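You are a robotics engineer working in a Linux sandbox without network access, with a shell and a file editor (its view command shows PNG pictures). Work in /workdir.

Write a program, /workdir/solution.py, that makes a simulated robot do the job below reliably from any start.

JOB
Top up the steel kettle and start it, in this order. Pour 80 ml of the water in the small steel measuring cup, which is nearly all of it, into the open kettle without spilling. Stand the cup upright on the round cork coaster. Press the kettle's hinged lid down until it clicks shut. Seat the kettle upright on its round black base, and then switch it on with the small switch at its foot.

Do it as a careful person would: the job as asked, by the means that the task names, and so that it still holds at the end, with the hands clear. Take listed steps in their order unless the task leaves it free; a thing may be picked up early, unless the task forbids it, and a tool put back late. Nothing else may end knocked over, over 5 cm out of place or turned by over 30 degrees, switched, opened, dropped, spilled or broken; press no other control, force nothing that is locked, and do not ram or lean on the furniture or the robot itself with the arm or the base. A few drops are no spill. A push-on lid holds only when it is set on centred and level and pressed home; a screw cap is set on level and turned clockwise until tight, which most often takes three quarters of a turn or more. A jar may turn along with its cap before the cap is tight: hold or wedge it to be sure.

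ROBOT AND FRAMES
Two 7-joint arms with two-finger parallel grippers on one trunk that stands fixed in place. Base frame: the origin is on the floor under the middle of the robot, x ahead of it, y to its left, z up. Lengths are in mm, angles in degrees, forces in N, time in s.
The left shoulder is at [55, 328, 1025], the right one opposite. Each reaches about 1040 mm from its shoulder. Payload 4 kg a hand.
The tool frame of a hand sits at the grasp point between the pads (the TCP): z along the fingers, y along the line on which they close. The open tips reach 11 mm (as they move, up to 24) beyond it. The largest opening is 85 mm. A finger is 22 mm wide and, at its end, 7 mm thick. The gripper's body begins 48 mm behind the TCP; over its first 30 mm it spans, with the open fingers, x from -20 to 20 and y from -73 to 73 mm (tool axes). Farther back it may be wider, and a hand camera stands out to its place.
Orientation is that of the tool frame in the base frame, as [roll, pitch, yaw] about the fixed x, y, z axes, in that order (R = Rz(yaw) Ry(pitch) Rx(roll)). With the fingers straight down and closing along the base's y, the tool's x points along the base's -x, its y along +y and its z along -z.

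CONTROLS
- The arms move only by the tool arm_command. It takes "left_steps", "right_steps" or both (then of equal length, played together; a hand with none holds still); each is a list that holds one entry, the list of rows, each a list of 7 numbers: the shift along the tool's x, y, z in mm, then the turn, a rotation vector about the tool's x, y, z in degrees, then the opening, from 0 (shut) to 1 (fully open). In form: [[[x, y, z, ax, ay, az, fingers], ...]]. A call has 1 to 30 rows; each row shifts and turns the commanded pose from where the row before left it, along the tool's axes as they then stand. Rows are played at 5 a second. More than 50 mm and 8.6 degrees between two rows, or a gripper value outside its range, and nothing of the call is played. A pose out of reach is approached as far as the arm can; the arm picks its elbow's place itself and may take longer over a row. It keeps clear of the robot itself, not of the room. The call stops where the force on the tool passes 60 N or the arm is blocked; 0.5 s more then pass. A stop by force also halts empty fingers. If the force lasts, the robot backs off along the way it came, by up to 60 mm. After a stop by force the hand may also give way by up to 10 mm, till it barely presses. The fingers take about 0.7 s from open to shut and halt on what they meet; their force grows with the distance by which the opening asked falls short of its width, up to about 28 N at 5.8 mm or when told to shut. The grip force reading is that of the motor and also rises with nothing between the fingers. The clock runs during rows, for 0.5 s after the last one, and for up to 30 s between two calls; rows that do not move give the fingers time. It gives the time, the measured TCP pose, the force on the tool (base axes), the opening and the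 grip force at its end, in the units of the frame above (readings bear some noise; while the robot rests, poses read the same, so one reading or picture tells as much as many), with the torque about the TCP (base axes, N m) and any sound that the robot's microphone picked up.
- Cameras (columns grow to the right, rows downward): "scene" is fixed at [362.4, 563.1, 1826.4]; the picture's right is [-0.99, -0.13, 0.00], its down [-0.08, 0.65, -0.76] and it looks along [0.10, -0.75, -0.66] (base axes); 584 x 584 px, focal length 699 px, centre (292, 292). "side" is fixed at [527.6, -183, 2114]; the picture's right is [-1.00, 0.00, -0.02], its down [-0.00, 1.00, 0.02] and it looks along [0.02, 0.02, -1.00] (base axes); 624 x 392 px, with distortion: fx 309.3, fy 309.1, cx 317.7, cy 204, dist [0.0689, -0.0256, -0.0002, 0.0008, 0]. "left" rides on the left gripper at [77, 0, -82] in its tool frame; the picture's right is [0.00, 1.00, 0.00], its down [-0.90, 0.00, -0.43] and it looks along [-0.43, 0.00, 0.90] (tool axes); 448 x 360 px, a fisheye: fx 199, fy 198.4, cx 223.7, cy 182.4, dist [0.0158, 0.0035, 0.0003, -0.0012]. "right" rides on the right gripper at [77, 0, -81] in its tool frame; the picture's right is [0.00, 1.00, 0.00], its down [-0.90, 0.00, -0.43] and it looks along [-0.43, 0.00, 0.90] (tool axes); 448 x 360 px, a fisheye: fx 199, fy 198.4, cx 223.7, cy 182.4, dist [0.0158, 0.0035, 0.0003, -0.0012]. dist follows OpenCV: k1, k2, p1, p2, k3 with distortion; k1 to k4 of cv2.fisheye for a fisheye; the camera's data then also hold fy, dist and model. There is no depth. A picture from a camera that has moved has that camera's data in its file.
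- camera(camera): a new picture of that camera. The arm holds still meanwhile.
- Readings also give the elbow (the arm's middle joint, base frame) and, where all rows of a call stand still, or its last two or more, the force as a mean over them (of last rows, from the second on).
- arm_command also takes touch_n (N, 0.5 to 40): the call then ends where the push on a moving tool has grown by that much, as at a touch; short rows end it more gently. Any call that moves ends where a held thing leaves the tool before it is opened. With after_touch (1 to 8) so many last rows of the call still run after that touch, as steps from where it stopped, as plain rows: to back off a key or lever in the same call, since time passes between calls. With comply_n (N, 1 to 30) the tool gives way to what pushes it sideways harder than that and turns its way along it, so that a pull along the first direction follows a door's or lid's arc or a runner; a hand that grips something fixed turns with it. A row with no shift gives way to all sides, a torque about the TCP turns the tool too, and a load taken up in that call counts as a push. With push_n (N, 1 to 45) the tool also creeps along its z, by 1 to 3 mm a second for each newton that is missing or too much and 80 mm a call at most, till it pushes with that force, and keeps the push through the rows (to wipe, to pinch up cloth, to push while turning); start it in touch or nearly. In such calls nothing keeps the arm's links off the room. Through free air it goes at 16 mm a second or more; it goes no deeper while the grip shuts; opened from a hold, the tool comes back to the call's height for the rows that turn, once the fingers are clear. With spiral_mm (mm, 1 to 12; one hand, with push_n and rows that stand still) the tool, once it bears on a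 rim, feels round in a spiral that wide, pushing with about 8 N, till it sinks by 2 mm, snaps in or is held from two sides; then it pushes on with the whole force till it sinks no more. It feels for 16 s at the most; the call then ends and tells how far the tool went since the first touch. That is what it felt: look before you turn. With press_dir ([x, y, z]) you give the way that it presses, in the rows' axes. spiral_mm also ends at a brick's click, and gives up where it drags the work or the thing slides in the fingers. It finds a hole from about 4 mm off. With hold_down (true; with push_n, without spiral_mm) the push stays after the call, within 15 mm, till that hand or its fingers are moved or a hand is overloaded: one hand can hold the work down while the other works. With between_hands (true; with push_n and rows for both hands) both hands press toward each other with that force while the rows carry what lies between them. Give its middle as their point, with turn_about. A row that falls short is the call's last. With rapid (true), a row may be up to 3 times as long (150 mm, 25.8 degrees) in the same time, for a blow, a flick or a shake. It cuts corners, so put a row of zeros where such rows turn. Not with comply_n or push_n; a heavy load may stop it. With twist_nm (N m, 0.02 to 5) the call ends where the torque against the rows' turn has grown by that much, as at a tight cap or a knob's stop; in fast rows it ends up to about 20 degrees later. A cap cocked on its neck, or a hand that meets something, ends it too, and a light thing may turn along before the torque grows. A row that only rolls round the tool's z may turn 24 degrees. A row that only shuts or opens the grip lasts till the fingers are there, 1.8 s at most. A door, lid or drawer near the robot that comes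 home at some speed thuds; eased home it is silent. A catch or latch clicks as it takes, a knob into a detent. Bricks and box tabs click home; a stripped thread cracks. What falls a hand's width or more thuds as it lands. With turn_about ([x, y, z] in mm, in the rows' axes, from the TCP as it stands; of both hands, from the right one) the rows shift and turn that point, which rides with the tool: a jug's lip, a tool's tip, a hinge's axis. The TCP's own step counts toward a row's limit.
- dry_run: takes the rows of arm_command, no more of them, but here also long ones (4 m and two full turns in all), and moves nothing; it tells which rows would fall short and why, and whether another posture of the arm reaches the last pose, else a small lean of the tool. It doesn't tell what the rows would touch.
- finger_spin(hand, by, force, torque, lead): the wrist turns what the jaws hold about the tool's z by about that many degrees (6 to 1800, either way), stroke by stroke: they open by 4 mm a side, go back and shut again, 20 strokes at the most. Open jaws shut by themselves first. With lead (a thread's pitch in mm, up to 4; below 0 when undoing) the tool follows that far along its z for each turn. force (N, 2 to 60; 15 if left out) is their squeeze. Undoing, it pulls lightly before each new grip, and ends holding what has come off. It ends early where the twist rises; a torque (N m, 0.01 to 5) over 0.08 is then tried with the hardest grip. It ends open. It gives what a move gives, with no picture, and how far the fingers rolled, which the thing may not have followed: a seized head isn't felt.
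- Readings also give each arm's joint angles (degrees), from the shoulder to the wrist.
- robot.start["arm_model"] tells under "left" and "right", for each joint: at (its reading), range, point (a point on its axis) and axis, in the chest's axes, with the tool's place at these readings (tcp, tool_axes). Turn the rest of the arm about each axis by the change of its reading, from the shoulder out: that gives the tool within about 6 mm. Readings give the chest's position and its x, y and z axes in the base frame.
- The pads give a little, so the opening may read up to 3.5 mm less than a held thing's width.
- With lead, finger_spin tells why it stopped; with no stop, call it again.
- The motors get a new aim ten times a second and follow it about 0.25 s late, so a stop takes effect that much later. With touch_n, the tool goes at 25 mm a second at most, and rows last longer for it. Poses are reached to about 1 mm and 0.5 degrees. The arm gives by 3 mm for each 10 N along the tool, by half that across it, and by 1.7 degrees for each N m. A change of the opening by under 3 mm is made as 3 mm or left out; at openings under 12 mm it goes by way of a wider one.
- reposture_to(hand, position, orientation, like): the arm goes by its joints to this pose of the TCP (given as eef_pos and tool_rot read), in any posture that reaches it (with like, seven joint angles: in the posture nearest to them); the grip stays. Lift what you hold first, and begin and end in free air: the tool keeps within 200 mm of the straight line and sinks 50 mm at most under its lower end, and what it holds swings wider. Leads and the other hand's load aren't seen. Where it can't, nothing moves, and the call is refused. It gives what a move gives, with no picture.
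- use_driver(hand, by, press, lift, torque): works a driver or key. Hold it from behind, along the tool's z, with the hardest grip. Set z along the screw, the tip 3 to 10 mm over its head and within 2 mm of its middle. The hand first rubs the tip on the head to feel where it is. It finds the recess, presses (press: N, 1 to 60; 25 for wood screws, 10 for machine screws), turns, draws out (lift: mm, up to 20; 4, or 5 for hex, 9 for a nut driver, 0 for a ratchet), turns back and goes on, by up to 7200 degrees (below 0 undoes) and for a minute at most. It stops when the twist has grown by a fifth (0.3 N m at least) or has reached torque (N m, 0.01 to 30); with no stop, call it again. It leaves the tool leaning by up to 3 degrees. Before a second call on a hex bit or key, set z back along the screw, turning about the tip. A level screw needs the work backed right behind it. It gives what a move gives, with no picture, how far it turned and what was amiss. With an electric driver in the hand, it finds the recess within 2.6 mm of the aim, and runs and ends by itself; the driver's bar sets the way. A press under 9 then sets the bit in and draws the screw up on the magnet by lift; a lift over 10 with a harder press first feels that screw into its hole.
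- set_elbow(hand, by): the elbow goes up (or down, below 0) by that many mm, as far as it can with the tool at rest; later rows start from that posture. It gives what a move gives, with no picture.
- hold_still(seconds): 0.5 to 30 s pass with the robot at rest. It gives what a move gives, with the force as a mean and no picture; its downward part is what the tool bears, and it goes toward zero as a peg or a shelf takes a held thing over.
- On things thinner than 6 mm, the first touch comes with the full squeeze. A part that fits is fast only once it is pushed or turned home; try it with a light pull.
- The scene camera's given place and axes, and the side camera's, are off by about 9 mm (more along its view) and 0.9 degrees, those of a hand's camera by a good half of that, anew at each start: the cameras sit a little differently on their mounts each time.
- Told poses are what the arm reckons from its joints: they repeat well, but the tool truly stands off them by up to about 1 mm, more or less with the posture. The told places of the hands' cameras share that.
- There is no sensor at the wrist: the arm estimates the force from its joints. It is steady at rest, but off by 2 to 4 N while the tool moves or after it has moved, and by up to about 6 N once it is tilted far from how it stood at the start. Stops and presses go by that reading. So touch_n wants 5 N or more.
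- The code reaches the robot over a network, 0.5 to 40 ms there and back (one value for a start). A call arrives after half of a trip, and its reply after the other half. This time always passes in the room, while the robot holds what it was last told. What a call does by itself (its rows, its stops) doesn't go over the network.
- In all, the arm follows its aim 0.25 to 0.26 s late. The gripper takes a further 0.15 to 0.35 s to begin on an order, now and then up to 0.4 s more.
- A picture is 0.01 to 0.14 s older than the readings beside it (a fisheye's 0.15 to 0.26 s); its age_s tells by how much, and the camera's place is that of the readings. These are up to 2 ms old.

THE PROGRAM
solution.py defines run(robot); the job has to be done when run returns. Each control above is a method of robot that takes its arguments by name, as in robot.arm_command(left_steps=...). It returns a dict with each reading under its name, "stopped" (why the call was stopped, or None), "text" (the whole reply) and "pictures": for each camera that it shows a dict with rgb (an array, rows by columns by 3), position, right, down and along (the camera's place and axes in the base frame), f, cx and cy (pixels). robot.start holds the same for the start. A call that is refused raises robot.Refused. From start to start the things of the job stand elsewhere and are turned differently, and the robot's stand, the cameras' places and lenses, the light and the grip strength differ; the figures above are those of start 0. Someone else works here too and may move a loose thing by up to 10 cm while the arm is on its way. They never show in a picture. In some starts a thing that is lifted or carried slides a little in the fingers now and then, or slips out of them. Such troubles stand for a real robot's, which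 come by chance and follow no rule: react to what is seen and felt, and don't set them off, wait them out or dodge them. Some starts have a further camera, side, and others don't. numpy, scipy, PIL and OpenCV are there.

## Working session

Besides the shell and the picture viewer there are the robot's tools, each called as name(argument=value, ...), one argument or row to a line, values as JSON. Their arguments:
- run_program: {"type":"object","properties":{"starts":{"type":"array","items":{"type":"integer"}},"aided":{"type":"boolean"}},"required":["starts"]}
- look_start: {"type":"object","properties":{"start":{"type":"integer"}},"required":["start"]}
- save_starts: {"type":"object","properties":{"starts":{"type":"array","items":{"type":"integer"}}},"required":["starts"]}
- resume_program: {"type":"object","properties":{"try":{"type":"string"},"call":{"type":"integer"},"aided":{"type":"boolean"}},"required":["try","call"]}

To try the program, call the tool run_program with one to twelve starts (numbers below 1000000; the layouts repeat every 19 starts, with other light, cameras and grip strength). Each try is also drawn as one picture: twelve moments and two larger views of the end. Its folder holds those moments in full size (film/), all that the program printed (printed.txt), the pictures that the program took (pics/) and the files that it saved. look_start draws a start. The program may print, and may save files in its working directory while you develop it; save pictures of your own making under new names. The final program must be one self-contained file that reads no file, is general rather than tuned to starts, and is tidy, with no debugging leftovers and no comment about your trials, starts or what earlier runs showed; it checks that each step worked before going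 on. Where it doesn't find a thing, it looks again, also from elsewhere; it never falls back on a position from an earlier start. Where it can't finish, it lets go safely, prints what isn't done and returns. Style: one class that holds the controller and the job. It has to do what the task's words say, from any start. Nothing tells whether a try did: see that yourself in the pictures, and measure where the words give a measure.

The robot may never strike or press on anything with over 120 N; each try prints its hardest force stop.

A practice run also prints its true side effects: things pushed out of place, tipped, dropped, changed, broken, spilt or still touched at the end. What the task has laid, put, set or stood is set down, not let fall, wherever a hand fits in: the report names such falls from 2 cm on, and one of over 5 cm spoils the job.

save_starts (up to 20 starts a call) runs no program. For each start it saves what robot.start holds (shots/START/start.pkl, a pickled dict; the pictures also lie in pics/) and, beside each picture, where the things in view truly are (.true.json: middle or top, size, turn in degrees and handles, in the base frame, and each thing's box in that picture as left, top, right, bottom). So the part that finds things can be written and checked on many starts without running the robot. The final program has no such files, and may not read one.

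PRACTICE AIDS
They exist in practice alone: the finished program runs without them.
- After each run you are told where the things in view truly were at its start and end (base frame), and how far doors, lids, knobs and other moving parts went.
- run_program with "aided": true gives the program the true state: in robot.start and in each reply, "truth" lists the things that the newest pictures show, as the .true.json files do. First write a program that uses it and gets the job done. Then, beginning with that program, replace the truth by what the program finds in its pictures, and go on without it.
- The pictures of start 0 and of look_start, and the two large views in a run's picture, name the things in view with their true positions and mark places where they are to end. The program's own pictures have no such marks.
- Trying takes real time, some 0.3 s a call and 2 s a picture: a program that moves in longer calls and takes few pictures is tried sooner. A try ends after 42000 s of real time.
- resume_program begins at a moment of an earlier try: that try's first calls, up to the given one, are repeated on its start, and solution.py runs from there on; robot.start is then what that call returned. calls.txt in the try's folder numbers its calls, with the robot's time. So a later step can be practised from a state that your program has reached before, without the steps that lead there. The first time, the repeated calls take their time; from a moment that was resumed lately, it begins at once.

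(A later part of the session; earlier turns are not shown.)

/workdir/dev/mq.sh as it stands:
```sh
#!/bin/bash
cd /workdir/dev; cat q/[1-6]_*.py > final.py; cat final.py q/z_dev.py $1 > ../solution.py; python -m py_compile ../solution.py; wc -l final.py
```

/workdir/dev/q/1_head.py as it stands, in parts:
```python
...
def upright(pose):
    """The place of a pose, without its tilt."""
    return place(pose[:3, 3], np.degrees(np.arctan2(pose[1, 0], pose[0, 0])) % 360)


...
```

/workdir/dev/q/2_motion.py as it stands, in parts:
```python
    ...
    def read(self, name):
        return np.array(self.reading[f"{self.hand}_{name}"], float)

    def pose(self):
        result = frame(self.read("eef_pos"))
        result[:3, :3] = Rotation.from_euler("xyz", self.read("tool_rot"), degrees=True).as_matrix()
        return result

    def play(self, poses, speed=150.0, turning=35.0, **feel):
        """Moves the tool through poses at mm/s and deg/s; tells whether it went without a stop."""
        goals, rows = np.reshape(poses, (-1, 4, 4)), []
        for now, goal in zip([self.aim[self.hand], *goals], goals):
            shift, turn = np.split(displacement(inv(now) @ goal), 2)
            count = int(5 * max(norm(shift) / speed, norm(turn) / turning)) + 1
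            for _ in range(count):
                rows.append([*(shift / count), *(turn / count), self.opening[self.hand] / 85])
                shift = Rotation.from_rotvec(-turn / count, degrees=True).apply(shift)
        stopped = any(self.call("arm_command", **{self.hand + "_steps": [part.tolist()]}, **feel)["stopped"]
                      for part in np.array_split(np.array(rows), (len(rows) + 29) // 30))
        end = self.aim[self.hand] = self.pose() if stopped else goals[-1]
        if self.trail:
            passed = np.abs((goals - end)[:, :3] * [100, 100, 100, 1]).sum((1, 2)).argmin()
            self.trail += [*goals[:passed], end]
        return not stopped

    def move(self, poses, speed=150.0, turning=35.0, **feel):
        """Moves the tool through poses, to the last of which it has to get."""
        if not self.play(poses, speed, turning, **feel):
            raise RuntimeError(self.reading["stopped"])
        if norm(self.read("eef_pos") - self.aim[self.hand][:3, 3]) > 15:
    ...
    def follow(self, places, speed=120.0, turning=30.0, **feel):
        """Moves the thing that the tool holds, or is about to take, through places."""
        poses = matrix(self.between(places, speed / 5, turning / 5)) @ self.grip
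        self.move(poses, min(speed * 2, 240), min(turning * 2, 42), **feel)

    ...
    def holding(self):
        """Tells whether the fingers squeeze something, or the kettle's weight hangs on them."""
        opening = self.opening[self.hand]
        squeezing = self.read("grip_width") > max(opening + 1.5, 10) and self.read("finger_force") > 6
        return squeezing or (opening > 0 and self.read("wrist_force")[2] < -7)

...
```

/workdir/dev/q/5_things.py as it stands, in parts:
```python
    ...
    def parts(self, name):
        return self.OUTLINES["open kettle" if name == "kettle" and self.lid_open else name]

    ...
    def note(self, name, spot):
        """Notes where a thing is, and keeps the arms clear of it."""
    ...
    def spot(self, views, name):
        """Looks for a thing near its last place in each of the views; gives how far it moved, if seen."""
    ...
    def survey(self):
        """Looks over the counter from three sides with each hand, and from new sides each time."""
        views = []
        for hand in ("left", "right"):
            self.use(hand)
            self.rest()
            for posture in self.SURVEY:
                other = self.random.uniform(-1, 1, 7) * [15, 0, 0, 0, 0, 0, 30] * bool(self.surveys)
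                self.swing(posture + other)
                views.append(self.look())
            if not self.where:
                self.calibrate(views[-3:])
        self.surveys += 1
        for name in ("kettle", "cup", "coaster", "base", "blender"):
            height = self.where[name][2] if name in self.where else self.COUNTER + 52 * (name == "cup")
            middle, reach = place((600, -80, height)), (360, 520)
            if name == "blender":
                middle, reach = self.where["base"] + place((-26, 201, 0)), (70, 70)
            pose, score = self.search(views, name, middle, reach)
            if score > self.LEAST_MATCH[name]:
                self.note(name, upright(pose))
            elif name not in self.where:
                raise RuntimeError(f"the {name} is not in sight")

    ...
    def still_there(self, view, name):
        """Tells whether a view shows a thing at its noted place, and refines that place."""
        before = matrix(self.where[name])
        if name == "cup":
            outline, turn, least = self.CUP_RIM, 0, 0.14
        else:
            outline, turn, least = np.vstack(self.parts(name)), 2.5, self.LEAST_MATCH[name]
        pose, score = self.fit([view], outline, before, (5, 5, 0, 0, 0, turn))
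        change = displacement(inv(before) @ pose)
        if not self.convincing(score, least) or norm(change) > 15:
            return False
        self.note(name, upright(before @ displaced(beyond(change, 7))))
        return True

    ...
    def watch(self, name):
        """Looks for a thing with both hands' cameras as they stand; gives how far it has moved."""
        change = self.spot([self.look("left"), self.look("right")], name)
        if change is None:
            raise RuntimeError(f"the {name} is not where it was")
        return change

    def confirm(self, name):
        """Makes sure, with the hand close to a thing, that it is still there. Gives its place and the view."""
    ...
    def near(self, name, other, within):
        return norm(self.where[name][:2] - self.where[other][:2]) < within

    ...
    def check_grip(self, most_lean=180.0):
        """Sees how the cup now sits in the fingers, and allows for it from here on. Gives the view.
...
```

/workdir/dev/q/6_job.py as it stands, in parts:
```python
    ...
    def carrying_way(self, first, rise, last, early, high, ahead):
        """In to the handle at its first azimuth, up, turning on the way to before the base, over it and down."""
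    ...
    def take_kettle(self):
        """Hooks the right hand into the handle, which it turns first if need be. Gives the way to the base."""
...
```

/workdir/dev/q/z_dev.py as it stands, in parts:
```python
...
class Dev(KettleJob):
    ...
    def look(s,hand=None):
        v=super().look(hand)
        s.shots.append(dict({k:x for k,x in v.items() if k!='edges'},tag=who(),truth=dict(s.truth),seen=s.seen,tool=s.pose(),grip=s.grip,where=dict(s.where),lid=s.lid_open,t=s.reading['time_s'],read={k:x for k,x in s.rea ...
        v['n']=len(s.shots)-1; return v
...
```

```bash
cd /workdir/dev; cat q/6_job.py
```

```text
    # ---------------------------------------------------------------- the cup

    TILTS, KEPT = [88, 85, 80, 74, 68, 60], [1, 2.3, 5.8, 11, 18.5, 30]
    POUR_RANGES = [(50, 170), (70, 130), (0, 8), (20, 140)]

    @staticmethod
    def cup_grip(lean, radius, camera=180):
        return frame(np.multiply.outer(radius, heading(0)) - 2 * UP, camera, lean) @ DOWN

    def descend_on(self, name, height):
        """Lowers the open fingers round a thing's handle, once it is seen to be there."""
        spot, _ = self.confirm(name)
        self.follow([spot + place(height * UP), spot], touch_n=12)
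        return spot

    def turn_cup(self):
        """Turns the cup where it stands, so that its handle points to the left hand."""
        self.use("right")
        cup = self.locate("cup")
        self.fingers(45)

        def route(azimuth, way, camera, lean, x, y):
            azimuth = cup[3] + wrap(azimuth - cup[3])
            azimuth = azimuth - 360 * np.sign(azimuth - cup[3]) * (way > 0.8)
            turned = place(cup[:3] + np.stack([x, y, 0 * x], -1), azimuth)
            cost = (lean / 30) ** 2 + ((azimuth % 360 - 95) / 60) ** 2 + (x ** 2 + y ** 2) / 80 ** 2
            return ([cup + place(75 * UP), cup, turned, turned + place(75 * UP)],
                    self.cup_grip(lean, 66, 180 * np.round(camera)), cost)

        choices, posture = self.plan(route, [(75, 125), (0, 1), (0, 1), (-15, 15), (0, 30), (0, 80)],
                                     ("counter",), self.CUP_POINTS, "cup")
        (_, _, turned, _), self.grip, _ = route(*choices)
        self.travel(posture)
        down = self.descend_on("cup", 75)
        down[3] = cup[3] + wrap(down[3] - cup[3])
        self.take()
        self.follow([down, down + place(2 * UP), turned + place(2 * UP), turned], 50, 25)
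        self.note("cup", turned)
        self.release()

    @staticmethod
    def tipped(kettle, azimuth, toward, aside, tilt):
        """The cup's place when it is tipped by tilt with its lip over the kettle's opening.

        While the wall is steep the water clings to it and falls backward, so the lip leads the middle.
        The level cup passes high enough to clear the rim even if it droops in the fingers."""
        lean = np.radians(tilt)
        lip = kettle[:3] + 20 * min(np.cos(lean), 0.7) * heading(toward) - np.multiply.outer(aside, heading(kettle[3]))
        lip = lip + UP * (196 + np.interp(tilt, [0, 40, 60, 78], [120, 66, 48, 30]))
        return place(lip - 39 * (np.cos(lean) * heading(toward) - np.sin(lean) * UP), azimuth, tilt, toward)

    def pouring_way(self, cup, azimuth, lip, aside, side):
        """From where the cup is, up beside the kettle, level to over its opening, and tipping."""
        kettle, toward = self.where["kettle"], azimuth + lip
        tipping = [self.tipped(kettle, azimuth, toward, aside, tilt) for tilt in (0, 40, 85)]
        beside = kettle[:3] + 150 * heading(side)
        beside[..., 2] = tipping[0][..., 2]
        above = cup[:3] + UP * max(0.0, self.COUNTER + 110 - cup[2])
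        return [place(cup[:3], cup[3], 0, toward), place(above, cup[3], 0, toward),
                place(beside, azimuth, 0, toward)] + tipping

    def take_cup(self):
        """Lifts the cup by its handle with the left hand, and gives two readings of the water in it."""
        if abs(wrap(self.where["cup"][3] - 115)) > 70:
            self.turn_cup()
        self.use("left")
        self.fingers(85)
        cup = self.locate("cup")
        self.watch("kettle")
        self.fingers(45)

        def route(lean, *pour):
            way = self.pouring_way(cup, *pour)
            return [way[1]] + way, self.cup_grip(lean, 72), ((lean - 58) / 30) ** 2

        try:
            (lean, *_), posture = self.plan(route, [(40, 64)] + self.POUR_RANGES, ("counter",), self.CUP_POINTS, "cup")
        except RuntimeError:
            self.turn_cup()
            raise
        self.grip = self.cup_grip(lean, 72)
        self.travel(posture)
        cup = self.descend_on("cup", 58)
        standing = self.water(self.confirm("cup")[1], cup)
        self.take()
        self.follow([cup, cup + place(15 * UP)], 40)
        self.call("hold_still", seconds=1.5)
        return [standing, self.water(self.check_grip(), self.held())]

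    def pour(self):
        readings = self.take_cup()
        for _ in range(4):
            cup = self.held()
            choices, _ = self.plan(lambda *pour: (self.pouring_way(cup, *pour), self.grip, 0), self.POUR_RANGES,
                                   ("counter",), self.CUP_POINTS, "cup", from_here=True)
            way = self.pouring_way(cup, *choices)
            self.follow(way[:3], 80, 20)
            self.call("hold_still", seconds=1.5)
            readings.append(self.water(self.check_grip(), self.held()))
            if self.watch("kettle") < 10:
                break
        else:
            raise RuntimeError("the kettle does not stay in its place")
        self.fill = self.fill or np.median(readings)
        steps, (azimuth, lip, aside, _) = len(self.trail), choices
        # The cup keeps as much as lies below its lip. A little more than 80 ml is let out, so that none lacks.
        last = np.interp(self.fill - 84, self.KEPT, self.TILTS)

        def tip(start, end, turning):
            tilts = np.linspace(start, end, int(abs(end - start) / 8) + 2)
            self.follow([self.tipped(self.where["kettle"], azimuth, azimuth + lip, aside, tilt) for tilt in tilts],
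                        turning=turning)

        self.follow(way[2:4], 80, 20)
        tip(0, 20, 15)
        self.check_grip()
        if self.watch("kettle") > 12 or not self.lid_is_up([self.look("left"), self.look("right")]):
            raise RuntimeError("the kettle is not open under the cup")
        tip(20, last, 6)
        self.call("hold_still", seconds=4)
        tip(last, 0, 20)
        self.follow([way[3], way[2]], 80, 20)
        del self.trail[steps:]
        if self.water(self.check_grip(), self.held()) > self.fill - 60:
            raise RuntimeError("the water is still in the cup")

    def put_cup(self):
        if not self.trail:
            self.survey()
            if self.near("cup", "coaster", 14):
                return
            self.take_cup()
        self.check_grip(most_lean=66)
        self.watch("coaster")
        for _ in range(4):
            cup = self.held()

            def route(azimuth):
                down = place(self.where["coaster"][:3] + 57 * UP, azimuth)
                above = down + place(70 * UP)
                return [cup, above + place(110 * heading(azimuth - 90)), above, down], self.grip, 0

            choices, _ = self.plan(route, [(50, 180)], ("counter",), self.CUP_POINTS, "cup", from_here=True)
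            self.follow(route(*choices)[0][:2])
            self.check_grip(most_lean=66)
            if self.watch("coaster") < 15:
                break
        _, beside, above, down = route(*choices)[0]
        self.follow([beside, above, down + place(8 * UP)], 80)
        self.lower(10, 6)
        self.note("cup", down)
        self.release()
        self.fingers(85)
        self.locate("cup")
        self.spot([self.look("right")], "coaster")
        if not self.near("cup", "coaster", 14):
            raise RuntimeError("the cup is not amid the coaster")

    # ---------------------------------------------------------------- the kettle

    def press(self, forces):
        """Presses straight down with growing force until something clicks."""
        before = len(self.heard)
        for force in forces:
            if "click" not in self.heard[before:]:
                self.lower(30, force)

    def shut_lid(self):
        """Pushes the lid over from behind with the shut fingers, and presses on its knob."""
        self.use("right")
        self.fingers(85)
        kettle = self.locate("kettle")
        self.fingers(0)

        def route(roll, lean, steep, side):
            kettle = self.where["kettle"]
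            spots = [(115, 335, lean), (100, 297, lean), (12, 292, lean), (0, 275, steep), (-13, 240, steep)]
            way = [place(kettle[:3] + r * heading(kettle[3]) + z * UP, toward + side + 180 + roll, tilt, toward + side)
                   for r, z, tilt in spots]
            return way, self.TIP, (steep / 30) ** 2 + (side / 60) ** 2

        toward = kettle[3]
        choices, posture = self.plan(route, [(-20, 20), (35, 55), (5, 35), (-45, 45)], ("kettle lid",))
        self.travel(posture)
        self.confirm("kettle")
        way, self.grip, _ = route(*choices)
        self.follow(way[:2], 80)
        self.follow(way[1:3], 40)
        self.follow(way[2:], 80)
        self.press((20, 32, 40))
        self.shift(60 * UP)
        self.lid_open = False
        self.note("kettle", self.where["kettle"])
        self.fingers(85)
        self.locate("kettle")
        self.lid_open = self.lid_is_up([self.look()])
        self.note("kettle", self.where["kettle"])
        if self.lid_open or "click" not in self.heard:
            raise RuntimeError("the lid has not clicked shut")

    def turn_kettle(self, kettle, azimuth):
        """Turns the kettle on the counter until its handle has that azimuth, and draws it nearer if need be."""
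        self.fingers(55)

        def route(lean, pull):
            turned = place(kettle[:3] - np.multiply.outer(pull, heading(0)), kettle[3] + wrap(azimuth - kettle[3]))
            return ([kettle + place(70 * UP), kettle, turned, turned + place(70 * UP)],
                    frame((98, 0, 182), 180, lean) @ DOWN, (lean / 60) ** 2 + (pull / 80) ** 2)

        room = np.clip(kettle[0] - 80 - (self.where["blender"][0] - self.EDGE), 0, 100)
        choices, posture = self.plan(route, [(-15, 40), (0, room)], ("counter",), self.KETTLE_POINTS, "kettle")
        (_, _, turned, _), self.grip, _ = route(*choices)
        self.travel(posture)
        down = self.descend_on("kettle", 70)
        down[3] = kettle[3] + wrap(down[3] - kettle[3])
        self.take()
        self.follow([down, turned], turning=20)
        self.note("kettle", turned)
        self.release()
        self.fingers(85)

    @staticmethod
    def kettle_grip(rise, spot=(123, 0, 124), roll=42):
        """From the side across the handle: one finger hooks high into its loop, the other props it from outside."""
        return frame(spot) @ frame(0 * UP, 0, rise, 90) @ frame(0 * UP, roll, 90, -90) @ DOWN

    def carrying_way(self, first, rise, last, early, high, ahead):
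        """In to the handle at its first azimuth, up, turning on the way to before the base, over it and down."""
        standing, seat = self.where["kettle"], self.where["base"][:3] + 16 * UP
        unturned = np.abs(wrap(first - standing[3])) < 15
        kettle, grip = place(standing[:3], np.where(unturned, standing[3], first)), self.kettle_grip(rise)
        before = kettle + place(-55 * (matrix(kettle) @ grip)[..., :3, 2])
        top, front = seat + np.multiply.outer(high, UP), np.multiply.outer(ahead, heading(180))
        way = [before + place(110 * UP), before, kettle, place(top * UP + kettle[..., :3] * (1 - UP), kettle[..., 3]),
               place(top + front, kettle[..., 3] + (last - kettle[..., 3]) * early), place(top + front * 0.6, last),
               place(seat + 35 * UP, last), place(seat, last)]
        return way, grip, 0.4 * ~unturned + rise / 15 + ((last - 222) / 20) ** 2 + (high / 200) ** 2

    def take_kettle(self):
        """Hooks the right hand into the handle, which it turns first if need be. Gives the way to the base."""
        self.fingers(85)
        if not self.near("kettle", "base", 130):
            self.locate("base")
            self.spot([self.look()], "blender")
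        for _ in range(3):
            kettle = self.locate("kettle")
            ranges, load = [(210, 305), (-1, 20), (208, 232), (0, 1), (35, 180), (80, 200)], self.KETTLE_POINTS
            if self.near("kettle", "base", 60):
                ranges[4:], load = [(35, 36), (0, 1)], None
            self.fingers(70)
            choices, posture = self.plan(self.carrying_way, ranges, ("counter",), load, "kettle")
            (above, before, first, *_), hooked, _ = self.carrying_way(*choices)
            if first[3] == kettle[3]:
                break
            self.turn_kettle(kettle, first[3])
        else:
            raise RuntimeError("the kettle does not turn")
        self.grip = self.entry = self.kettle_grip(choices[1], (124, 0, 114), 58)
        self.travel(posture)
        self.follow([above, before], touch_n=15)
        choices[0] = self.confirm("kettle")[0][3]
        _, before, *way = self.carrying_way(*choices)[0]
        self.follow([before, way[0]], 60, touch_n=15)
        self.grip = hooked
        self.move(matrix(way[0]) @ hooked, 30, 15)
        self.take(58)
        return way

    def carry_kettle(self):
        standing, raised, ahead, *onward, seat = self.take_kettle()
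        lifted = standing + place(25 * UP)
        self.follow([standing, lifted], 15)
        if not self.holding():
            raise RuntimeError("the kettle has not come up with the hand")
        self.follow([lifted, raised, ahead], 60, 20)
        if not self.near("kettle", "base", 130) and (self.spot([self.look("left")], "base") or 0) > 25:
            raise RuntimeError("the base has been moved")
        self.follow([ahead] + onward, 60, 20)
        if not self.holding():
            raise RuntimeError("the kettle has slipped")
        self.lower(45, 11)
        if self.held()[2] > seat[2] + 14:
            self.shift(20 * UP, 30)
            raise RuntimeError("the kettle does not sink onto its base")
        self.note("kettle", seat)
        self.release()

    def seated(self):
        self.fingers(85)
        self.locate("kettle")
        return self.near("kettle", "base", 10)

    def seat_kettle(self):
        self.use("right")
        if not (self.near("kettle", "base", 60) and self.seated()):
            self.carry_kettle()
            if not self.seated():
                raise RuntimeError("the kettle does not sit amid its base")

    def switch_on(self):
        self.use("right")
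        kettle = self.where["kettle"]
        self.fingers(0)

        def route(roll, lean, side):
            toward, pad = kettle[3] - 60 + side, kettle[:3] + 115 * heading(kettle[3] - 60) + 26 * UP
            away = 90 * frame(0 * UP, 0, lean, toward)[..., :3, 2]
            way = [place(pad + offset, toward + 180 + roll, lean, toward)
                   for offset in (away + 14 * UP, 14 * UP, -10 * UP)]
            return way, self.TIP, ((lean - 35) / 40) ** 2

        choices, posture = self.plan(route, [(-180, 180), (15, 55), (-30, 40)], ("counter",))
        (clear, over, _), self.grip, _ = route(*choices)
        self.travel(posture)
        for forces in ((8, 16, 26), (30, 40)):
            self.confirm("kettle")
            self.follow([clear, over], 60)
            self.press(forces)
            self.follow([over, clear], 60)
            if self.lamp_is_lit():
                return
        self.done -= 1  # the switch holds only while the kettle sits right, so that is seated anew
        self.carry_kettle()
        raise RuntimeError("the switch's lamp is not lit")

    # ---------------------------------------------------------------- the job

    def unfold(self):
        """Takes both hands up and back from the counter, then to rest."""
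        for hand in ("left", "right"):
            self.hand = hand
            x, _, z = self.read("eef_pos")
            raised = frame((1260 - z) * UP) @ self.pose()
            self.play([raised, frame((300 - x, 0, 0)) @ raised], 100)
            self.reposture(self.REST)

    def run(self):
        steps = [(self.unfold, "raise the arms"), (self.survey, "find the things"),
                 (self.pour, "pour 80 ml into the kettle"), (self.put_cup, "stand the cup on the coaster"),
                 (self.shut_lid, "shut the lid"), (self.seat_kettle, "seat the kettle on its base"),
                 (self.switch_on, "switch the kettle on"), (self.rest, "take the hand clear")]
        troubles, setbacks = (RuntimeError, self.robot.Refused), []
        while len(setbacks) < self.ATTEMPTS:
            try:
                if self.done > 1 and setbacks[-2:] == [self.done] * 2:
                    self.survey()
                while self.done < len(steps):
                    steps[self.done][0]()
                    self.done += 1
                    self.heard, self.misses = "", 0
                return
            except troubles as trouble:
                print(f"Could not {steps[self.done][1]} yet: {trouble}")
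                setbacks.append(self.done)
                with suppress(*troubles):
                    self.let_go()
                if steps[self.done][0] == self.pour and "thud" in self.heard:
                    print("The cup has fallen, and its water is lost.")
                    break
        with suppress(*troubles):
            self.rest()
        print("Not done:", "; ".join(words for _, words in steps[self.done:]))


def run(robot):
    KettleJob(robot).run()
```

```bash
cd /workdir/dev; cp -r q q_bak4; grep -rhi "left the tool" ../runs/*/printed.txt ../runs/*/calls.txt 2>/dev/null | sort | uniq -c | head -5; ls .. | head -30
python - <<'E'
import re
def sub(f,a,b):
    s=open(f).read(); assert s.count(a)==1,(f,a,s.count(a)); open(f,'w').write(s.replace(a,b))
sub('q/2_motion.py' if 'def play' in open('q/2_motion.py').read() else 'q/1_head.py','''        if self.trail:
            passed = np.abs((goals - end)[:, :3] * [100, 100, 100, 1]).sum((1, 2)).argmin()
            self.trail += [*goals[:passed], end]
        return not stopped
''','''        passed = np.abs((goals - end)[:, :3] * [100, 100, 100, 1]).sum((1, 2)).argmin()
        if self.trail:
            self.trail += [*goals[:passed], end]
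        # A load that only shifts in the fingers may be taken for lost; while it is still felt, the move goes on.
        if stopped and "left the tool" in self.reading["stopped"] and self.holding() and len(goals) > 1:
            return self.play(goals[min(passed + 1, len(goals) - 1):], speed, turning, **feel)
        return not stopped
''')
sub('q/6_job.py','''        self.check_grip(most_lean=66)
        self.watch("coaster")
        for _ in range(4):''','''        self.check_grip(most_lean=66)
        for _ in range(4):''')
sub('q/6_job.py','''        choices[0] = self.confirm("kettle")[0][3]
        _, before, *way = self.carrying_way(*choices)[0]
''','''        kettle, view = self.confirm("kettle")
        _, before, *way = self.carrying_way(kettle[3], *choices[1:])[0]
        if not self.near("kettle", "base", 130) and (self.spot([view], "base") or 0) > 20:
            raise RuntimeError("the base has been moved")
''')
sub('q/6_job.py','''        standing, raised, ahead, *onward, seat = self.take_kettle()
''','''        standing, *onward, seat = self.take_kettle()
''')
sub('q/6_job.py','''        self.follow([lifted, raised, ahead], 60, 20)
        if not self.near("kettle", "base", 130) and (self.spot([self.look("left")], "base") or 0) > 25:
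            raise RuntimeError("the base has been moved")
        self.follow([ahead] + onward, 60, 20)
''','''        self.follow([lifted] + onward, 60, 20)
''')
sub('q/5_things.py','''            outline, turn, least = np.vstack(self.parts(name)), 2.5, self.LEAST_MATCH[name]
''','''            outline, turn, least = np.vstack(self.parts(name)), 2.5, 0.17
''')
sub('q/5_things.py','''            if score > self.LEAST_MATCH[name]:
                self.note(name, upright(pose))
''','''            far = name in self.where and norm(pose[:2, 3] - self.where[name][:2]) > 130
            if score > self.LEAST_MATCH[name] + 0.08 * far:
                self.note(name, upright(pose))
''')
E
cat q/z_dev.py | head -60
```

```text
      2   STOP arm_command stopped in row 1 (left hand): the held thing left the tool; the commanded pose is now the measured one
      5   STOP arm_command stopped in row 1 (right hand): the held thing left the tool; the commanded pose is now the measured one
      1   STOP arm_command stopped in row 11 (left hand): the held thing left the tool; the commanded pose is now the measured one
      1   STOP arm_command stopped in row 11 (right hand): the held thing left the tool; the commanded pose is now the measured one
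      2   STOP arm_command stopped in row 12 (right hand): the held thing left the tool; the commanded pose is now the measured one
__pycache__
dev
pics
runs
shots
solution.py
start0


import pickle, sys, time
T0=time.time()
np.set_printoptions(suppress=True,linewidth=200)
def bearing(v): return np.degrees(np.arctan2(v[1],v[0]))
class Dev(KettleJob):
    def __init__(s,robot):
        s.truth={}; s.shots=[]; s.first={}; s.tnote(robot.start); s.quiet=True; s.log=[]; super().__init__(robot)
    def say(s,*a,loud=False):
        l=' '.join(str(x) for x in a); s.log.append('%6.1f %s'%(s.reading['time_s'],l))
        if loud or not s.quiet: print(l)
    def tnote(s,rep):
        tr=rep.get('truth') or []
        if isinstance(tr,dict): tr=tr.get('things',[])
        s.seen=[t['name'] for t in tr]
        for t in tr:
            o=s.truth.get(t['name'])
            if o and t['name'] in('kettle','measuring cup','cork coaster') and not s.trail and getattr(s,'lastheld',0)<s.shotn.get(t['name'],0) and norm(np.subtract(t['centre'],o['centre']))>6:
                s.say('MOVED',t['name'],o['centre'],o['yaw'],'->',t['centre'],t['yaw'],'t',s.reading['time_s'],'step',s.done,loud=True)
            s.truth[t['name']]=t; s.shotn[t['name']]=s.reading['time_s'] if hasattr(s,'reading') else 0
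    shotn={}; trail=[]
    def call(s,control,**kw):
        if time.time()-T0>4000: s.say('GUARD',loud=True); raise KeyboardInterrupt
        r=super().call(control,**kw)
        if s.trail: s.lastheld=r['time_s']+0.01
        if control=='camera': s.tnote(r)
        if r.get('stopped'): s.say('STOP',who(),r['stopped'][:110],s.read('joint angles').round(),s.read('eef_pos').round(),s.read('wrist_force').round(),loud='changed by as much' not in r['stopped'])
        for l in r['text'].split('\n'):
            if 'heard' in l or 'reach' in l: s.say(l[:150],who(),loud='heard: click'!=l.strip())
        return r
    def tpose(s,name):
        try:
            if name=='kettle': k=s.truth['kettle'];p=np.array(k['centre'])-31.5*heading(k['yaw']);p[2]=k['foot_top_z'][0];return place(p,k['yaw']%360)
            if name=='cup': k=s.truth['measuring cup'];p=np.array(k['centre'])-43.5*heading(k['yaw']);p[2]=k['foot_top_z'][1];return place(p,k['yaw']%360)
            if name=='base': return place([*s.truth['kettle base']['top'][:2],914])
            if name=='coaster': return place([*s.truth['cork coaster']['centre'][:2],914])
            if name=='blender': return place([*(np.array(s.truth['blender base dial']['centre'][:2])+(98,17)),914])
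        except KeyError: return None
    def err(s,name,p):
        t=s.tpose(name)
        if t is None: return p[:4].round(1)
        e=(p-t)[:4]; e[3]=wrap(e[3]) if name in('kettle','cup') else 0; return e.round(1)
    def look(s,hand=None):
        v=super().look(hand)
        s.shots.append(dict({k:x for k,x in v.items() if k!='edges'},tag=who(),truth=dict(s.truth),seen=s.seen,tool=s.pose(),grip=s.grip,where=dict(s.where),lid=s.lid_open,t=s.reading['time_s'],read={k:x for k,x in s.reading.items() if k not in('pictures','truth')}))
        v['n']=len(s.shots)-1; return v
    def calibrate(s,views):
        super().calibrate(views); s.say('cal',displacement(s.correction[s.hand]).round(1))
        for v in views:
            if 'n' in v: s.shots[v['n']]['pose']=v['pose']
    def search(s,views,name,*a):
        p,sc=super().search(views,name,*a); s.say('search',who(),name,'#%d'%views[-1]['n'],views[-1]['hand'],'%.2f'%sc,s.err(name,upright(p))); return p,sc
    def fit(s,*a,**k):
        s.lastfit=super().fit(*a,**k); return s.lastfit
    def still_there(s,view,name):
        try: return super().still_there(view,name)
        finally: s.say('there',who(),name,'#%d'%(len(s.shots)-1),'%.2f'%s.lastfit[1],'fit',s.err(name,upright(s.lastfit[0])),'used',s.err(name,s.where[name]))
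    def check_grip(s,**kw):
        g=s.grip
```

```bash
cd /workdir/dev; python - <<'E'
def sub(f,a,b):
    s=open(f).read(); assert s.count(a)==1,(f,a,s.count(a)); open(f,'w').write(s.replace(a,b))
sub('q/6_job.py','''        kettle, view = self.confirm("kettle")
        _, before, *way = self.carrying_way(kettle[3], *choices[1:])[0]
        if not self.near("kettle", "base", 130) and (self.spot([view], "base") or 0) > 20:
            raise RuntimeError("the base has been moved")
''','''        (kettle, view), base = self.confirm("kettle"), self.where["base"]
        if not self.near("kettle", "base", 130) and (self.spot([view], "base") or 0) > 20:
            raise RuntimeError("the base has been moved")
        self.note("base", base)
        _, before, *way = self.carrying_way(kettle[3], *choices[1:])[0]
''')
E
./mq.sh; cp final.py ../solution.py; awk 'length>120' final.py | wc -l; python -m pyflakes final.py 2>/dev/null
```

```text
1135 final.py
0
```

run_program(
  starts=[106,107,108,109,110,111],
)

```text
start 106: the program ran to its end; ended at 340 s after 153 calls; force stops 0; side effects: none; picture: runs/046_start106/film.png
truly, at the start (base frame, mm): measuring cup middle [567.0, -194.0, 940.0], turned 164.0 degrees; kettle middle [503.0, -381.0, 1012.0], turned 172.0 degrees; cork coaster middle [513.0, -21.0, 916.0], turned -149.0 degrees; kettle lid middle [481.0, -379.0, 1170.0], turned to 81.9 degrees (shut 0.0, open 82.0); kettle base top [841.0, -366.0, 931.0], turned 180.0 degrees; kettle switch middle [493.0, -282.0, 936.0], turned to -0.0 degrees (shut 0.0, open 14.0); knotted salt sachet middle [525.0, 485.0, 955.0], turned 180.0 degrees; coffee maker brew button middle [460.0, -700.0, 1186.0], slid to -0.0 (shut 0.0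, open 3.0); broccoli floret middle [732.0, 187.0, 1052.0], turned -104.0 degrees; blender base dial middle [717.0, -182.0, 984.0], turned to 0.0 degrees (shut 0.0, open 140.0); broccoli floret middle [752.0, 208.0, 1008.0], turned -107.0 degrees; broccoli floret middle [733.0, 151.0, 1013.0], turned -31.0 degrees; crumpled freezer bag middle [620.0, 640.0, 931.0], turned 180.0 degrees; broccoli floret middle [775.0, 164.0, 1038.0], turned 90.0 degrees; broccoli floret middle [791.0, 216.0, 1027.0], turned 177.0 degrees
truly, at the end (base frame, mm): measuring cup middle [507.0, 21.0, 945.0], turned 101.0 degrees; kettle middle [819.0, -388.0, 1028.0], turned -144.0 degrees; cork coaster middle [513.0, -21.0, 917.0], turned -149.0 degrees; kettle lid middle [842.0, -372.0, 1129.0], turned to -0.0 degrees (shut 0.0, open 82.0); kettle base top [841.0, -366.0, 931.0], turned 180.0 degrees; kettle switch middle [744.0, -324.0, 943.0], turned to 14.0 degrees (shut 0.0, open 14.0); coffee maker brew button middle [460.0, -700.0, 1186.0], slid to -0.0 (shut 0.0, open 3.0); knotted salt sachet middle [525.0, 485.0, 955.0], turned 180.0 degrees
truly, parts that move: kettle lid turns from 0 (shut) to 82 (open) degrees: 81.9 at the start, -0 to 81.9 on the way, -0 at the end; kettle switch turns from 0 (shut) to 14 (open) degrees: -0 at the start, -0 to 14 on the way, 14 at the end; coffee maker brew button slides from 0 (shut) to 3 (open) mm: -0 at the start, -0 to -0 on the way, -0 at the end; blender base dial turns from 0 (shut) to 140 (open) degrees: 0 at the start, 0 to 0 on the way, 0 at the end; breakfast top drawer slides from 0 (shut) to 400 (open) mm: 0 at the start, 0 to 0 on the way, 0 at the end; coffee maker lid turns from 0 (shut) to 100 (open) degrees: -0 at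 the start, -0 to -0 on the way, -0 at the end; toaster browning dial turns from 0 (shut) to 250 (open) degrees: 100 at the start, 100 to 100 on the way, 100 at the end; toaster lever slides from 0 (shut) to 74 (open) mm: -0 at the start, -0 to -0 on the way, -0 at the end

start 107: the program ran to its end; ended at 363 s after 165 calls; force stops 0; side effects: none; picture: runs/046_start107/film.png
truly, at the start (base frame, mm): measuring cup middle [545.0, 61.0, 940.0], turned -103.0 degrees; kettle middle [463.0, -322.0, 1012.0], turned 178.0 degrees; cork coaster middle [419.0, 174.0, 916.0], turned 80.0 degrees; kettle lid middle [441.0, -322.0, 1170.0], turned to 81.9 degrees (shut 0.0, open 82.0); kettle base top [791.0, -366.0, 931.0], turned 180.0 degrees; kettle switch middle [441.0, -225.0, 936.0], turned to -0.0 degrees (shut 0.0, open 14.0); knotted salt sachet middle [475.0, 485.0, 955.0], turned 180.0 degrees; broccoli floret middle [682.0, 187.0, 1052.0], turned -104.0 degrees; blender base dial middle [667.0, -182.0, 984.0], turned to 0.0 degrees (shut 0.0, open 140.0); broccoli floret middle [702.0, 208.0, 1008.0], turned -107.0 degrees; broccoli floret middle [683.0, 151.0, 1013.0], turned -31.0 degrees; broccoli floret middle [741.0, 216.0, 1027.0], turned 177.0 degrees; broccoli floret middle [725.0, 164.0, 1038.0], turned 90.0 degrees; broccoli floret middle [712.0, 116.0, 1032.0], turned -129.0 degrees; crumpled freezer bag middle [570.0, 640.0, 931.0], turned 180.0 degrees; broccoli floret middle [700.0, 107.0, 988.0], turned 165.0 degrees
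truly, at the end (base frame, mm): measuring cup middle [411.0, 211.0, 945.0], turned 105.0 degrees; kettle middle [768.0, -387.0, 1028.0], turned -142.0 degrees; cork coaster middle [419.0, 174.0, 917.0], turned 80.0 degrees; kettle lid middle [790.0, -370.0, 1129.0], turned to -0.0 degrees (shut 0.0, open 82.0); kettle base top [791.0, -366.0, 931.0], turned -180.0 degrees; kettle switch middle [691.0, -326.0, 943.0], turned to 14.0 degrees (shut 0.0, open 14.0); coffee maker brew button middle [410.0, -700.0, 1186.0], slid to -0.0 (shut 0.0, open 3.0); knotted salt sachet middle [475.0, 485.0, 955.0], turned 180.0 degrees; broccoli floret middle [682.0, 187.0, 1052.0], turned -104.0 degrees
truly, parts that move: kettle lid turns from 0 (shut) to 82 (open) degrees: 81.9 at the start, -0 to 81.9 on the way, -0 at the end; kettle switch turns from 0 (shut) to 14 (open) degrees: -0 at the start, -0 to 14 on the way, 14 at the end; blender base dial turns from 0 (shut) to 140 (open) degrees: 0 at the start, 0 to 0 on the way, 0 at the end; coffee maker brew button slides from 0 (shut) to 3 (open) mm: -0 at the start, -0 to -0 on the way, -0 at the end; toaster browning dial turns from 0 (shut) to 250 (open) degrees: 100 at the start, 100 to 100 on the way, 100 at the end; toaster lever slides from 0 (shut) to 74 (open) mm: -0 at the start, -0 to -0 on the way, -0 at the end; coffee maker lid turns from 0 (shut) to 100 (open) degrees: -0 at the start, -0 to -0 on the way, -0 at the end; toaster cancel button slides from 0 (shut) to 2 (open) mm: -0 at the start, -0 to -0 on the way, -0 at the end

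start 108: the program ran to its end; ended at 333 s after 153 calls; force stops 0; side effects: none; picture: runs/046_start108/film.png
truly, at the start (base frame, mm): measuring cup middle [544.0, -122.0, 940.0], turned 55.0 degrees; kettle middle [513.0, -371.0, 1012.0], turned -178.0 degrees; cork coaster middle [470.0, 235.0, 916.0], turned 103.0 degrees; kettle lid middle [491.0, -373.0, 1170.0], turned to 81.9 degrees (shut 0.0, open 82.0); kettle base top [878.0, -384.0, 931.0], turned -119.0 degrees; kettle switch middle [485.0, -276.0, 936.0], turned to -0.0 degrees (shut 0.0, open 14.0); knotted salt sachet middle [525.0, 485.0, 955.0], turned 180.0 degrees; coffee maker brew button middle [460.0, -700.0, 1186.0], slid to -0.0 (shut 0.0, open 3.0); broccoli floret middle [732.0, 187.0, 1052.0], turned -104.0 degrees; blender base dial middle [717.0, -182.0, 984.0], turned to 0.0 degrees (shut 0.0, open 140.0); broccoli floret middle [752.0, 208.0, 1008.0], turned -107.0 degrees; broccoli floret middle [733.0, 151.0, 1013.0], turned -31.0 degrees; crumpled freezer bag middle [620.0, 640.0, 931.0], turned 180.0 degrees; broccoli floret middle [775.0, 164.0, 1038.0], turned 90.0 degrees; broccoli floret middle [791.0, 216.0, 1027.0], turned 177.0 degrees
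truly, at the end (base frame, mm): measuring cup middle [451.0, 276.0, 945.0], turned 114.0 degrees; kettle middle [852.0, -405.0, 1028.0], turned -147.0 degrees; cork coaster middle [470.0, 235.0, 917.0], turned 103.0 degrees; kettle lid middle [876.0, -390.0, 1129.0], turned to -0.0 degrees (shut 0.0, open 82.0); kettle base top [878.0, -384.0, 931.0], turned -119.0 degrees; kettle switch middle [780.0, -337.0, 943.0], turned to 14.0 degrees (shut 0.0, open 14.0); coffee maker brew button middle [460.0, -700.0, 1186.0], slid to -0.0 (shut 0.0, open 3.0); knotted salt sachet middle [525.0, 485.0, 955.0], turned 180.0 degrees
truly, parts that move: kettle lid turns from 0 (shut) to 82 (open) degrees: 81.9 at the start, -0 to 81.9 on the way, -0 at the end; kettle switch turns from 0 (shut) to 14 (open) degrees: -0 at the start, -0 to 14 on the way, 14 at the end; coffee maker brew button slides from 0 (shut) to 3 (open) mm: -0 at the start, -0 to -0 on the way, -0 at the end; blender base dial turns from 0 (shut) to 140 (open) degrees: 0 at the start, 0 to 0 on the way, 0 at the end; breakfast top drawer slides from 0 (shut) to 400 (open) mm: 0 at the start, 0 to 0 on the way, 0 at the end; coffee maker lid turns from 0 (shut) to 100 (open) degrees: -0 at the start, -0 to -0 on the way, -0 at the end; toaster browning dial turns from 0 (shut) to 250 (open) degrees: 100 at the start, 100 to 100 on the way, 100 at the end; toaster lever slides from 0 (shut) to 74 (open) mm: -0 at the start, -0 to -0 on the way, -0 at the end

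start 109: the program ran to its end; ended at 342 s after 152 calls; force stops 0; side effects: none; picture: runs/046_start109/film.png
truly, at the start (base frame, mm): measuring cup middle [458.0, -100.0, 940.0], turned -180.0 degrees; kettle middle [464.0, -310.0, 1012.0], turned -118.0 degrees; cork coaster middle [519.0, 25.0, 916.0], turned 39.0 degrees; kettle lid middle [455.0, -329.0, 1170.0], turned to 81.9 degrees (shut 0.0, open 82.0); kettle base top [791.0, -366.0, 931.0], turned 180.0 degrees; kettle switch middle [368.0, -286.0, 936.0], turned to -0.0 degrees (shut 0.0, open 14.0); knotted salt sachet middle [475.0, 485.0, 955.0], turned 180.0 degrees; broccoli floret middle [682.0, 187.0, 1052.0], turned -104.0 degrees; blender base dial middle [667.0, -182.0, 984.0], turned to 0.0 degrees (shut 0.0, open 140.0); coffee maker brew button middle [410.0, -700.0, 1186.0], slid to -0.0 (shut 0.0, open 3.0); broccoli floret middle [702.0, 208.0, 1008.0], turned -107.0 degrees; broccoli floret middle [683.0, 151.0, 1013.0], turned -31.0 degrees; broccoli floret middle [741.0, 216.0, 1027.0], turned 177.0 degrees; broccoli floret middle [725.0, 164.0, 1038.0], turned 90.0 degrees; broccoli floret middle [712.0, 116.0, 1032.0], turned -129.0 degrees; crumpled freezer bag middle [570.0, 640.0, 931.0], turned 180.0 degrees
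truly, at the end (base frame, mm): measuring cup middle [475.0, 38.0, 945.0], turned 164.0 degrees; kettle middle [768.0, -388.0, 1028.0], turned -143.0 degrees; cork coaster middle [520.0, 26.0, 917.0], turned 39.0 degrees; kettle lid middle [790.0, -372.0, 1129.0], turned to -0.0 degrees (shut 0.0, open 82.0); kettle base top [791.0, -366.0, 931.0], turned 180.0 degrees; kettle switch middle [692.0, -326.0, 943.0], turned to 14.0 degrees (shut 0.0, open 14.0); coffee maker brew button middle [410.0, -700.0, 1186.0], slid to -0.0 (shut 0.0, open 3.0); knotted salt sachet middle [475.0, 485.0, 955.0], turned 180.0 degrees; broccoli floret middle [682.0, 187.0, 1052.0], turned -104.0 degrees
truly, parts that move: kettle lid turns from 0 (shut) to 82 (open) degrees: 81.9 at the start, -0 to 81.9 on the way, -0 at the end; kettle switch turns from 0 (shut) to 14 (open) degrees: -0 at the start, -0 to 14 on the way, 14 at the end; blender base dial turns from 0 (shut) to 140 (open) degrees: 0 at the start, 0 to 0 on the way, 0 at the end; coffee maker brew button slides from 0 (shut) to 3 (open) mm: -0 at the start, -0 to -0 on the way, -0 at the end; breakfast top drawer slides from 0 (shut) to 400 (open) mm: 0 at the start, 0 to 0 on the way, 0 at the end; coffee maker lid turns from 0 (shut) to 100 (open) degrees: -0 at the start, -0 to -0 on the way, -0 at the end; toaster lever slides from 0 (shut) to 74 (open) mm: -0 at the start, -0 to -0 on the way, -0 at the end; toaster browning dial turns from 0 (shut) to 250 (open) degrees: 100 at the start, 100 to 100 on the way, 100 at the end

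start 110: the program ran to its end; ended at 362 s after 165 calls; force stops 0; side effects: none; picture: runs/046_start110/film.png
truly, at the start (base frame, mm): measuring cup middle [418.0, -169.0, 940.0], turned 22.0 degrees; kettle middle [439.0, -350.0, 1012.0], turned -180.0 degrees; cork coaster middle [476.0, 13.0, 916.0], turned -12.0 degrees; kettle lid middle [417.0, -351.0, 1170.0], turned to 81.9 degrees (shut 0.0, open 82.0); kettle base top [741.0, -366.0, 931.0], turned 180.0 degrees; kettle switch middle [415.0, -253.0, 936.0], turned to -0.0 degrees (shut 0.0, open 14.0); blender base dial middle [617.0, -182.0, 984.0], turned to 0.0 degrees (shut 0.0, open 140.0); knotted salt sachet middle [425.0, 485.0, 955.0], turned 180.0 degrees; blender base middle [715.0, -165.0, 996.0], turned -80.0 degrees; broccoli floret middle [632.0, 187.0, 1052.0], turned -104.0 degrees; broccoli floret middle [652.0, 208.0, 1008.0], turned -107.0 degrees; broccoli floret middle [633.0, 151.0, 1013.0], turned -31.0 degrees; broccoli floret middle [691.0, 216.0, 1027.0], turned 177.0 degrees; broccoli floret middle [691.0, 44.0, 1037.0], turned 105.0 degrees; broccoli floret middle [675.0, 164.0, 1038.0], turned 90.0 degrees; kettle base middle [741.0, -366.0, 925.0], turned -150.0 degrees
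truly, at the end (base frame, mm): measuring cup middle [452.0, 48.0, 945.0], turned 121.0 degrees; kettle middle [719.0, -389.0, 1028.0], turned -143.0 degrees; cork coaster middle [476.0, 13.0, 917.0], turned -12.0 degrees; kettle lid middle [741.0, -373.0, 1129.0], turned to -0.0 degrees (shut 0.0, open 82.0); kettle switch middle [642.0, -328.0, 943.0], turned to 14.0 degrees (shut 0.0, open 14.0); coffee maker brew button middle [360.0, -700.0, 1186.0], slid to -0.0 (shut 0.0, open 3.0); knotted salt sachet middle [425.0, 485.0, 955.0], turned 180.0 degrees; broccoli floret middle [632.0, 187.0, 1052.0], turned -104.0 degrees; broccoli floret middle [652.0, 208.0, 1008.0], turned -107.0 degrees; blender base dial middle [617.0, -182.0, 984.0], turned to 0.0 degrees (shut 0.0, open 140.0); broccoli floret middle [633.0, 151.0, 1013.0], turned -31.0 degrees
truly, parts that move: kettle lid turns from 0 (shut) to 82 (open) degrees: 81.9 at the start, -0 to 81.9 on the way, -0 at the end; kettle switch turns from 0 (shut) to 14 (open) degrees: -0 at the start, -0 to 14 on the way, 14 at the end; blender base dial turns from 0 (shut) to 140 (open) degrees: 0 at the start, 0 to 0 on the way, 0 at the end; coffee maker brew button slides from 0 (shut) to 3 (open) mm: -0 at the start, -0 to -0 on the way, -0 at the end; breakfast top drawer slides from 0 (shut) to 400 (open) mm: 0 at the start, 0 to 0 on the way, 0 at the end; toaster cancel button slides from 0 (shut) to 2 (open) mm: -0 at the start, -0 to -0 on the way, -0 at the end; toaster lever slides from 0 (shut) to 74 (open) mm: -0 at the start, -0 to -0 on the way, -0 at the end; toaster browning dial turns from 0 (shut) to 250 (open) degrees: 100 at the start, 100 to 100 on the way, 100 at the end

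start 111: the program ran to its end; ended at 372 s after 168 calls; force stops 0; side effects: none; picture: runs/046_start111/film.png
truly, at the start (base frame, mm): measuring cup middle [415.0, -176.0, 940.0], turned 8.0 degrees; kettle middle [439.0, -350.0, 1012.0], turned -180.0 degrees; cork coaster middle [364.0, 65.0, 916.0], turned -97.0 degrees; kettle lid middle [417.0, -351.0, 1170.0], turned to 81.9 degrees (shut 0.0, open 82.0); kettle base top [741.0, -366.0, 931.0], turned 180.0 degrees; kettle switch middle [415.0, -253.0, 936.0], turned to -0.0 degrees (shut 0.0, open 14.0); blender base dial middle [617.0, -182.0, 984.0], turned to 0.0 degrees (shut 0.0, open 140.0); knotted salt sachet middle [425.0, 485.0, 955.0], turned 180.0 degrees; blender base middle [715.0, -165.0, 996.0], turned -80.0 degrees; broccoli floret middle [632.0, 187.0, 1052.0], turned -104.0 degrees; broccoli floret middle [652.0, 208.0, 1008.0], turned -107.0 degrees; broccoli floret middle [633.0, 151.0, 1013.0], turned -31.0 degrees; broccoli floret middle [691.0, 216.0, 1027.0], turned 177.0 degrees; broccoli floret middle [691.0, 44.0, 1037.0], turned 105.0 degrees; broccoli floret middle [675.0, 164.0, 1038.0], turned 90.0 degrees; kettle base middle [741.0, -366.0, 925.0], turned -150.0 degrees
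truly, at the end (base frame, mm): measuring cup middle [371.0, 107.0, 945.0], turned 82.0 degrees; kettle middle [720.0, -389.0, 1028.0], turned -141.0 degrees; cork coaster middle [364.0, 65.0, 917.0], turned -97.0 degrees; kettle lid middle [742.0, -372.0, 1129.0], turned to -0.0 degrees (shut 0.0, open 82.0); kettle base top [741.0, -366.0, 931.0], turned 180.0 degrees; kettle switch middle [642.0, -329.0, 943.0], turned to 14.0 degrees (shut 0.0, open 14.0); coffee maker brew button middle [360.0, -700.0, 1186.0], slid to -0.0 (shut 0.0, open 3.0); knotted salt sachet middle [425.0, 485.0, 955.0], turned 180.0 degrees; broccoli floret middle [632.0, 187.0, 1052.0], turned -104.0 degrees; broccoli floret middle [652.0, 208.0, 1008.0], turned -107.0 degrees; blender base dial middle [617.0, -182.0, 984.0], turned to 0.0 degrees (shut 0.0, open 140.0); broccoli floret middle [633.0, 151.0, 1013.0], turned -31.0 degrees
truly, parts that move: kettle lid turns from 0 (shut) to 82 (open) degrees: 81.9 at the start, -0 to 81.9 on the way, -0 at the end; kettle switch turns from 0 (shut) to 14 (open) degrees: -0 at the start, -0 to 14 on the way, 14 at the end; blender base dial turns from 0 (shut) to 140 (open) degrees: 0 at the start, 0 to 0 on the way, 0 at the end; coffee maker brew button slides from 0 (shut) to 3 (open) mm: -0 at the start, -0 to -0 on the way, -0 at the end; breakfast top drawer slides from 0 (shut) to 400 (open) mm: 0 at the start, 0 to 0 on the way, 0 at the end; toaster cancel button slides from 0 (shut) to 2 (open) mm: -0 at the start, -0 to -0 on the way, -0 at the end; toaster lever slides from 0 (shut) to 74 (open) mm: -0 at the start, -0 to -0 on the way, -0 at the end; toaster browning dial turns from 0 (shut) to 250 (open) degrees: 100 at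 the start, 100 to 100 on the way, 100 at the end
```

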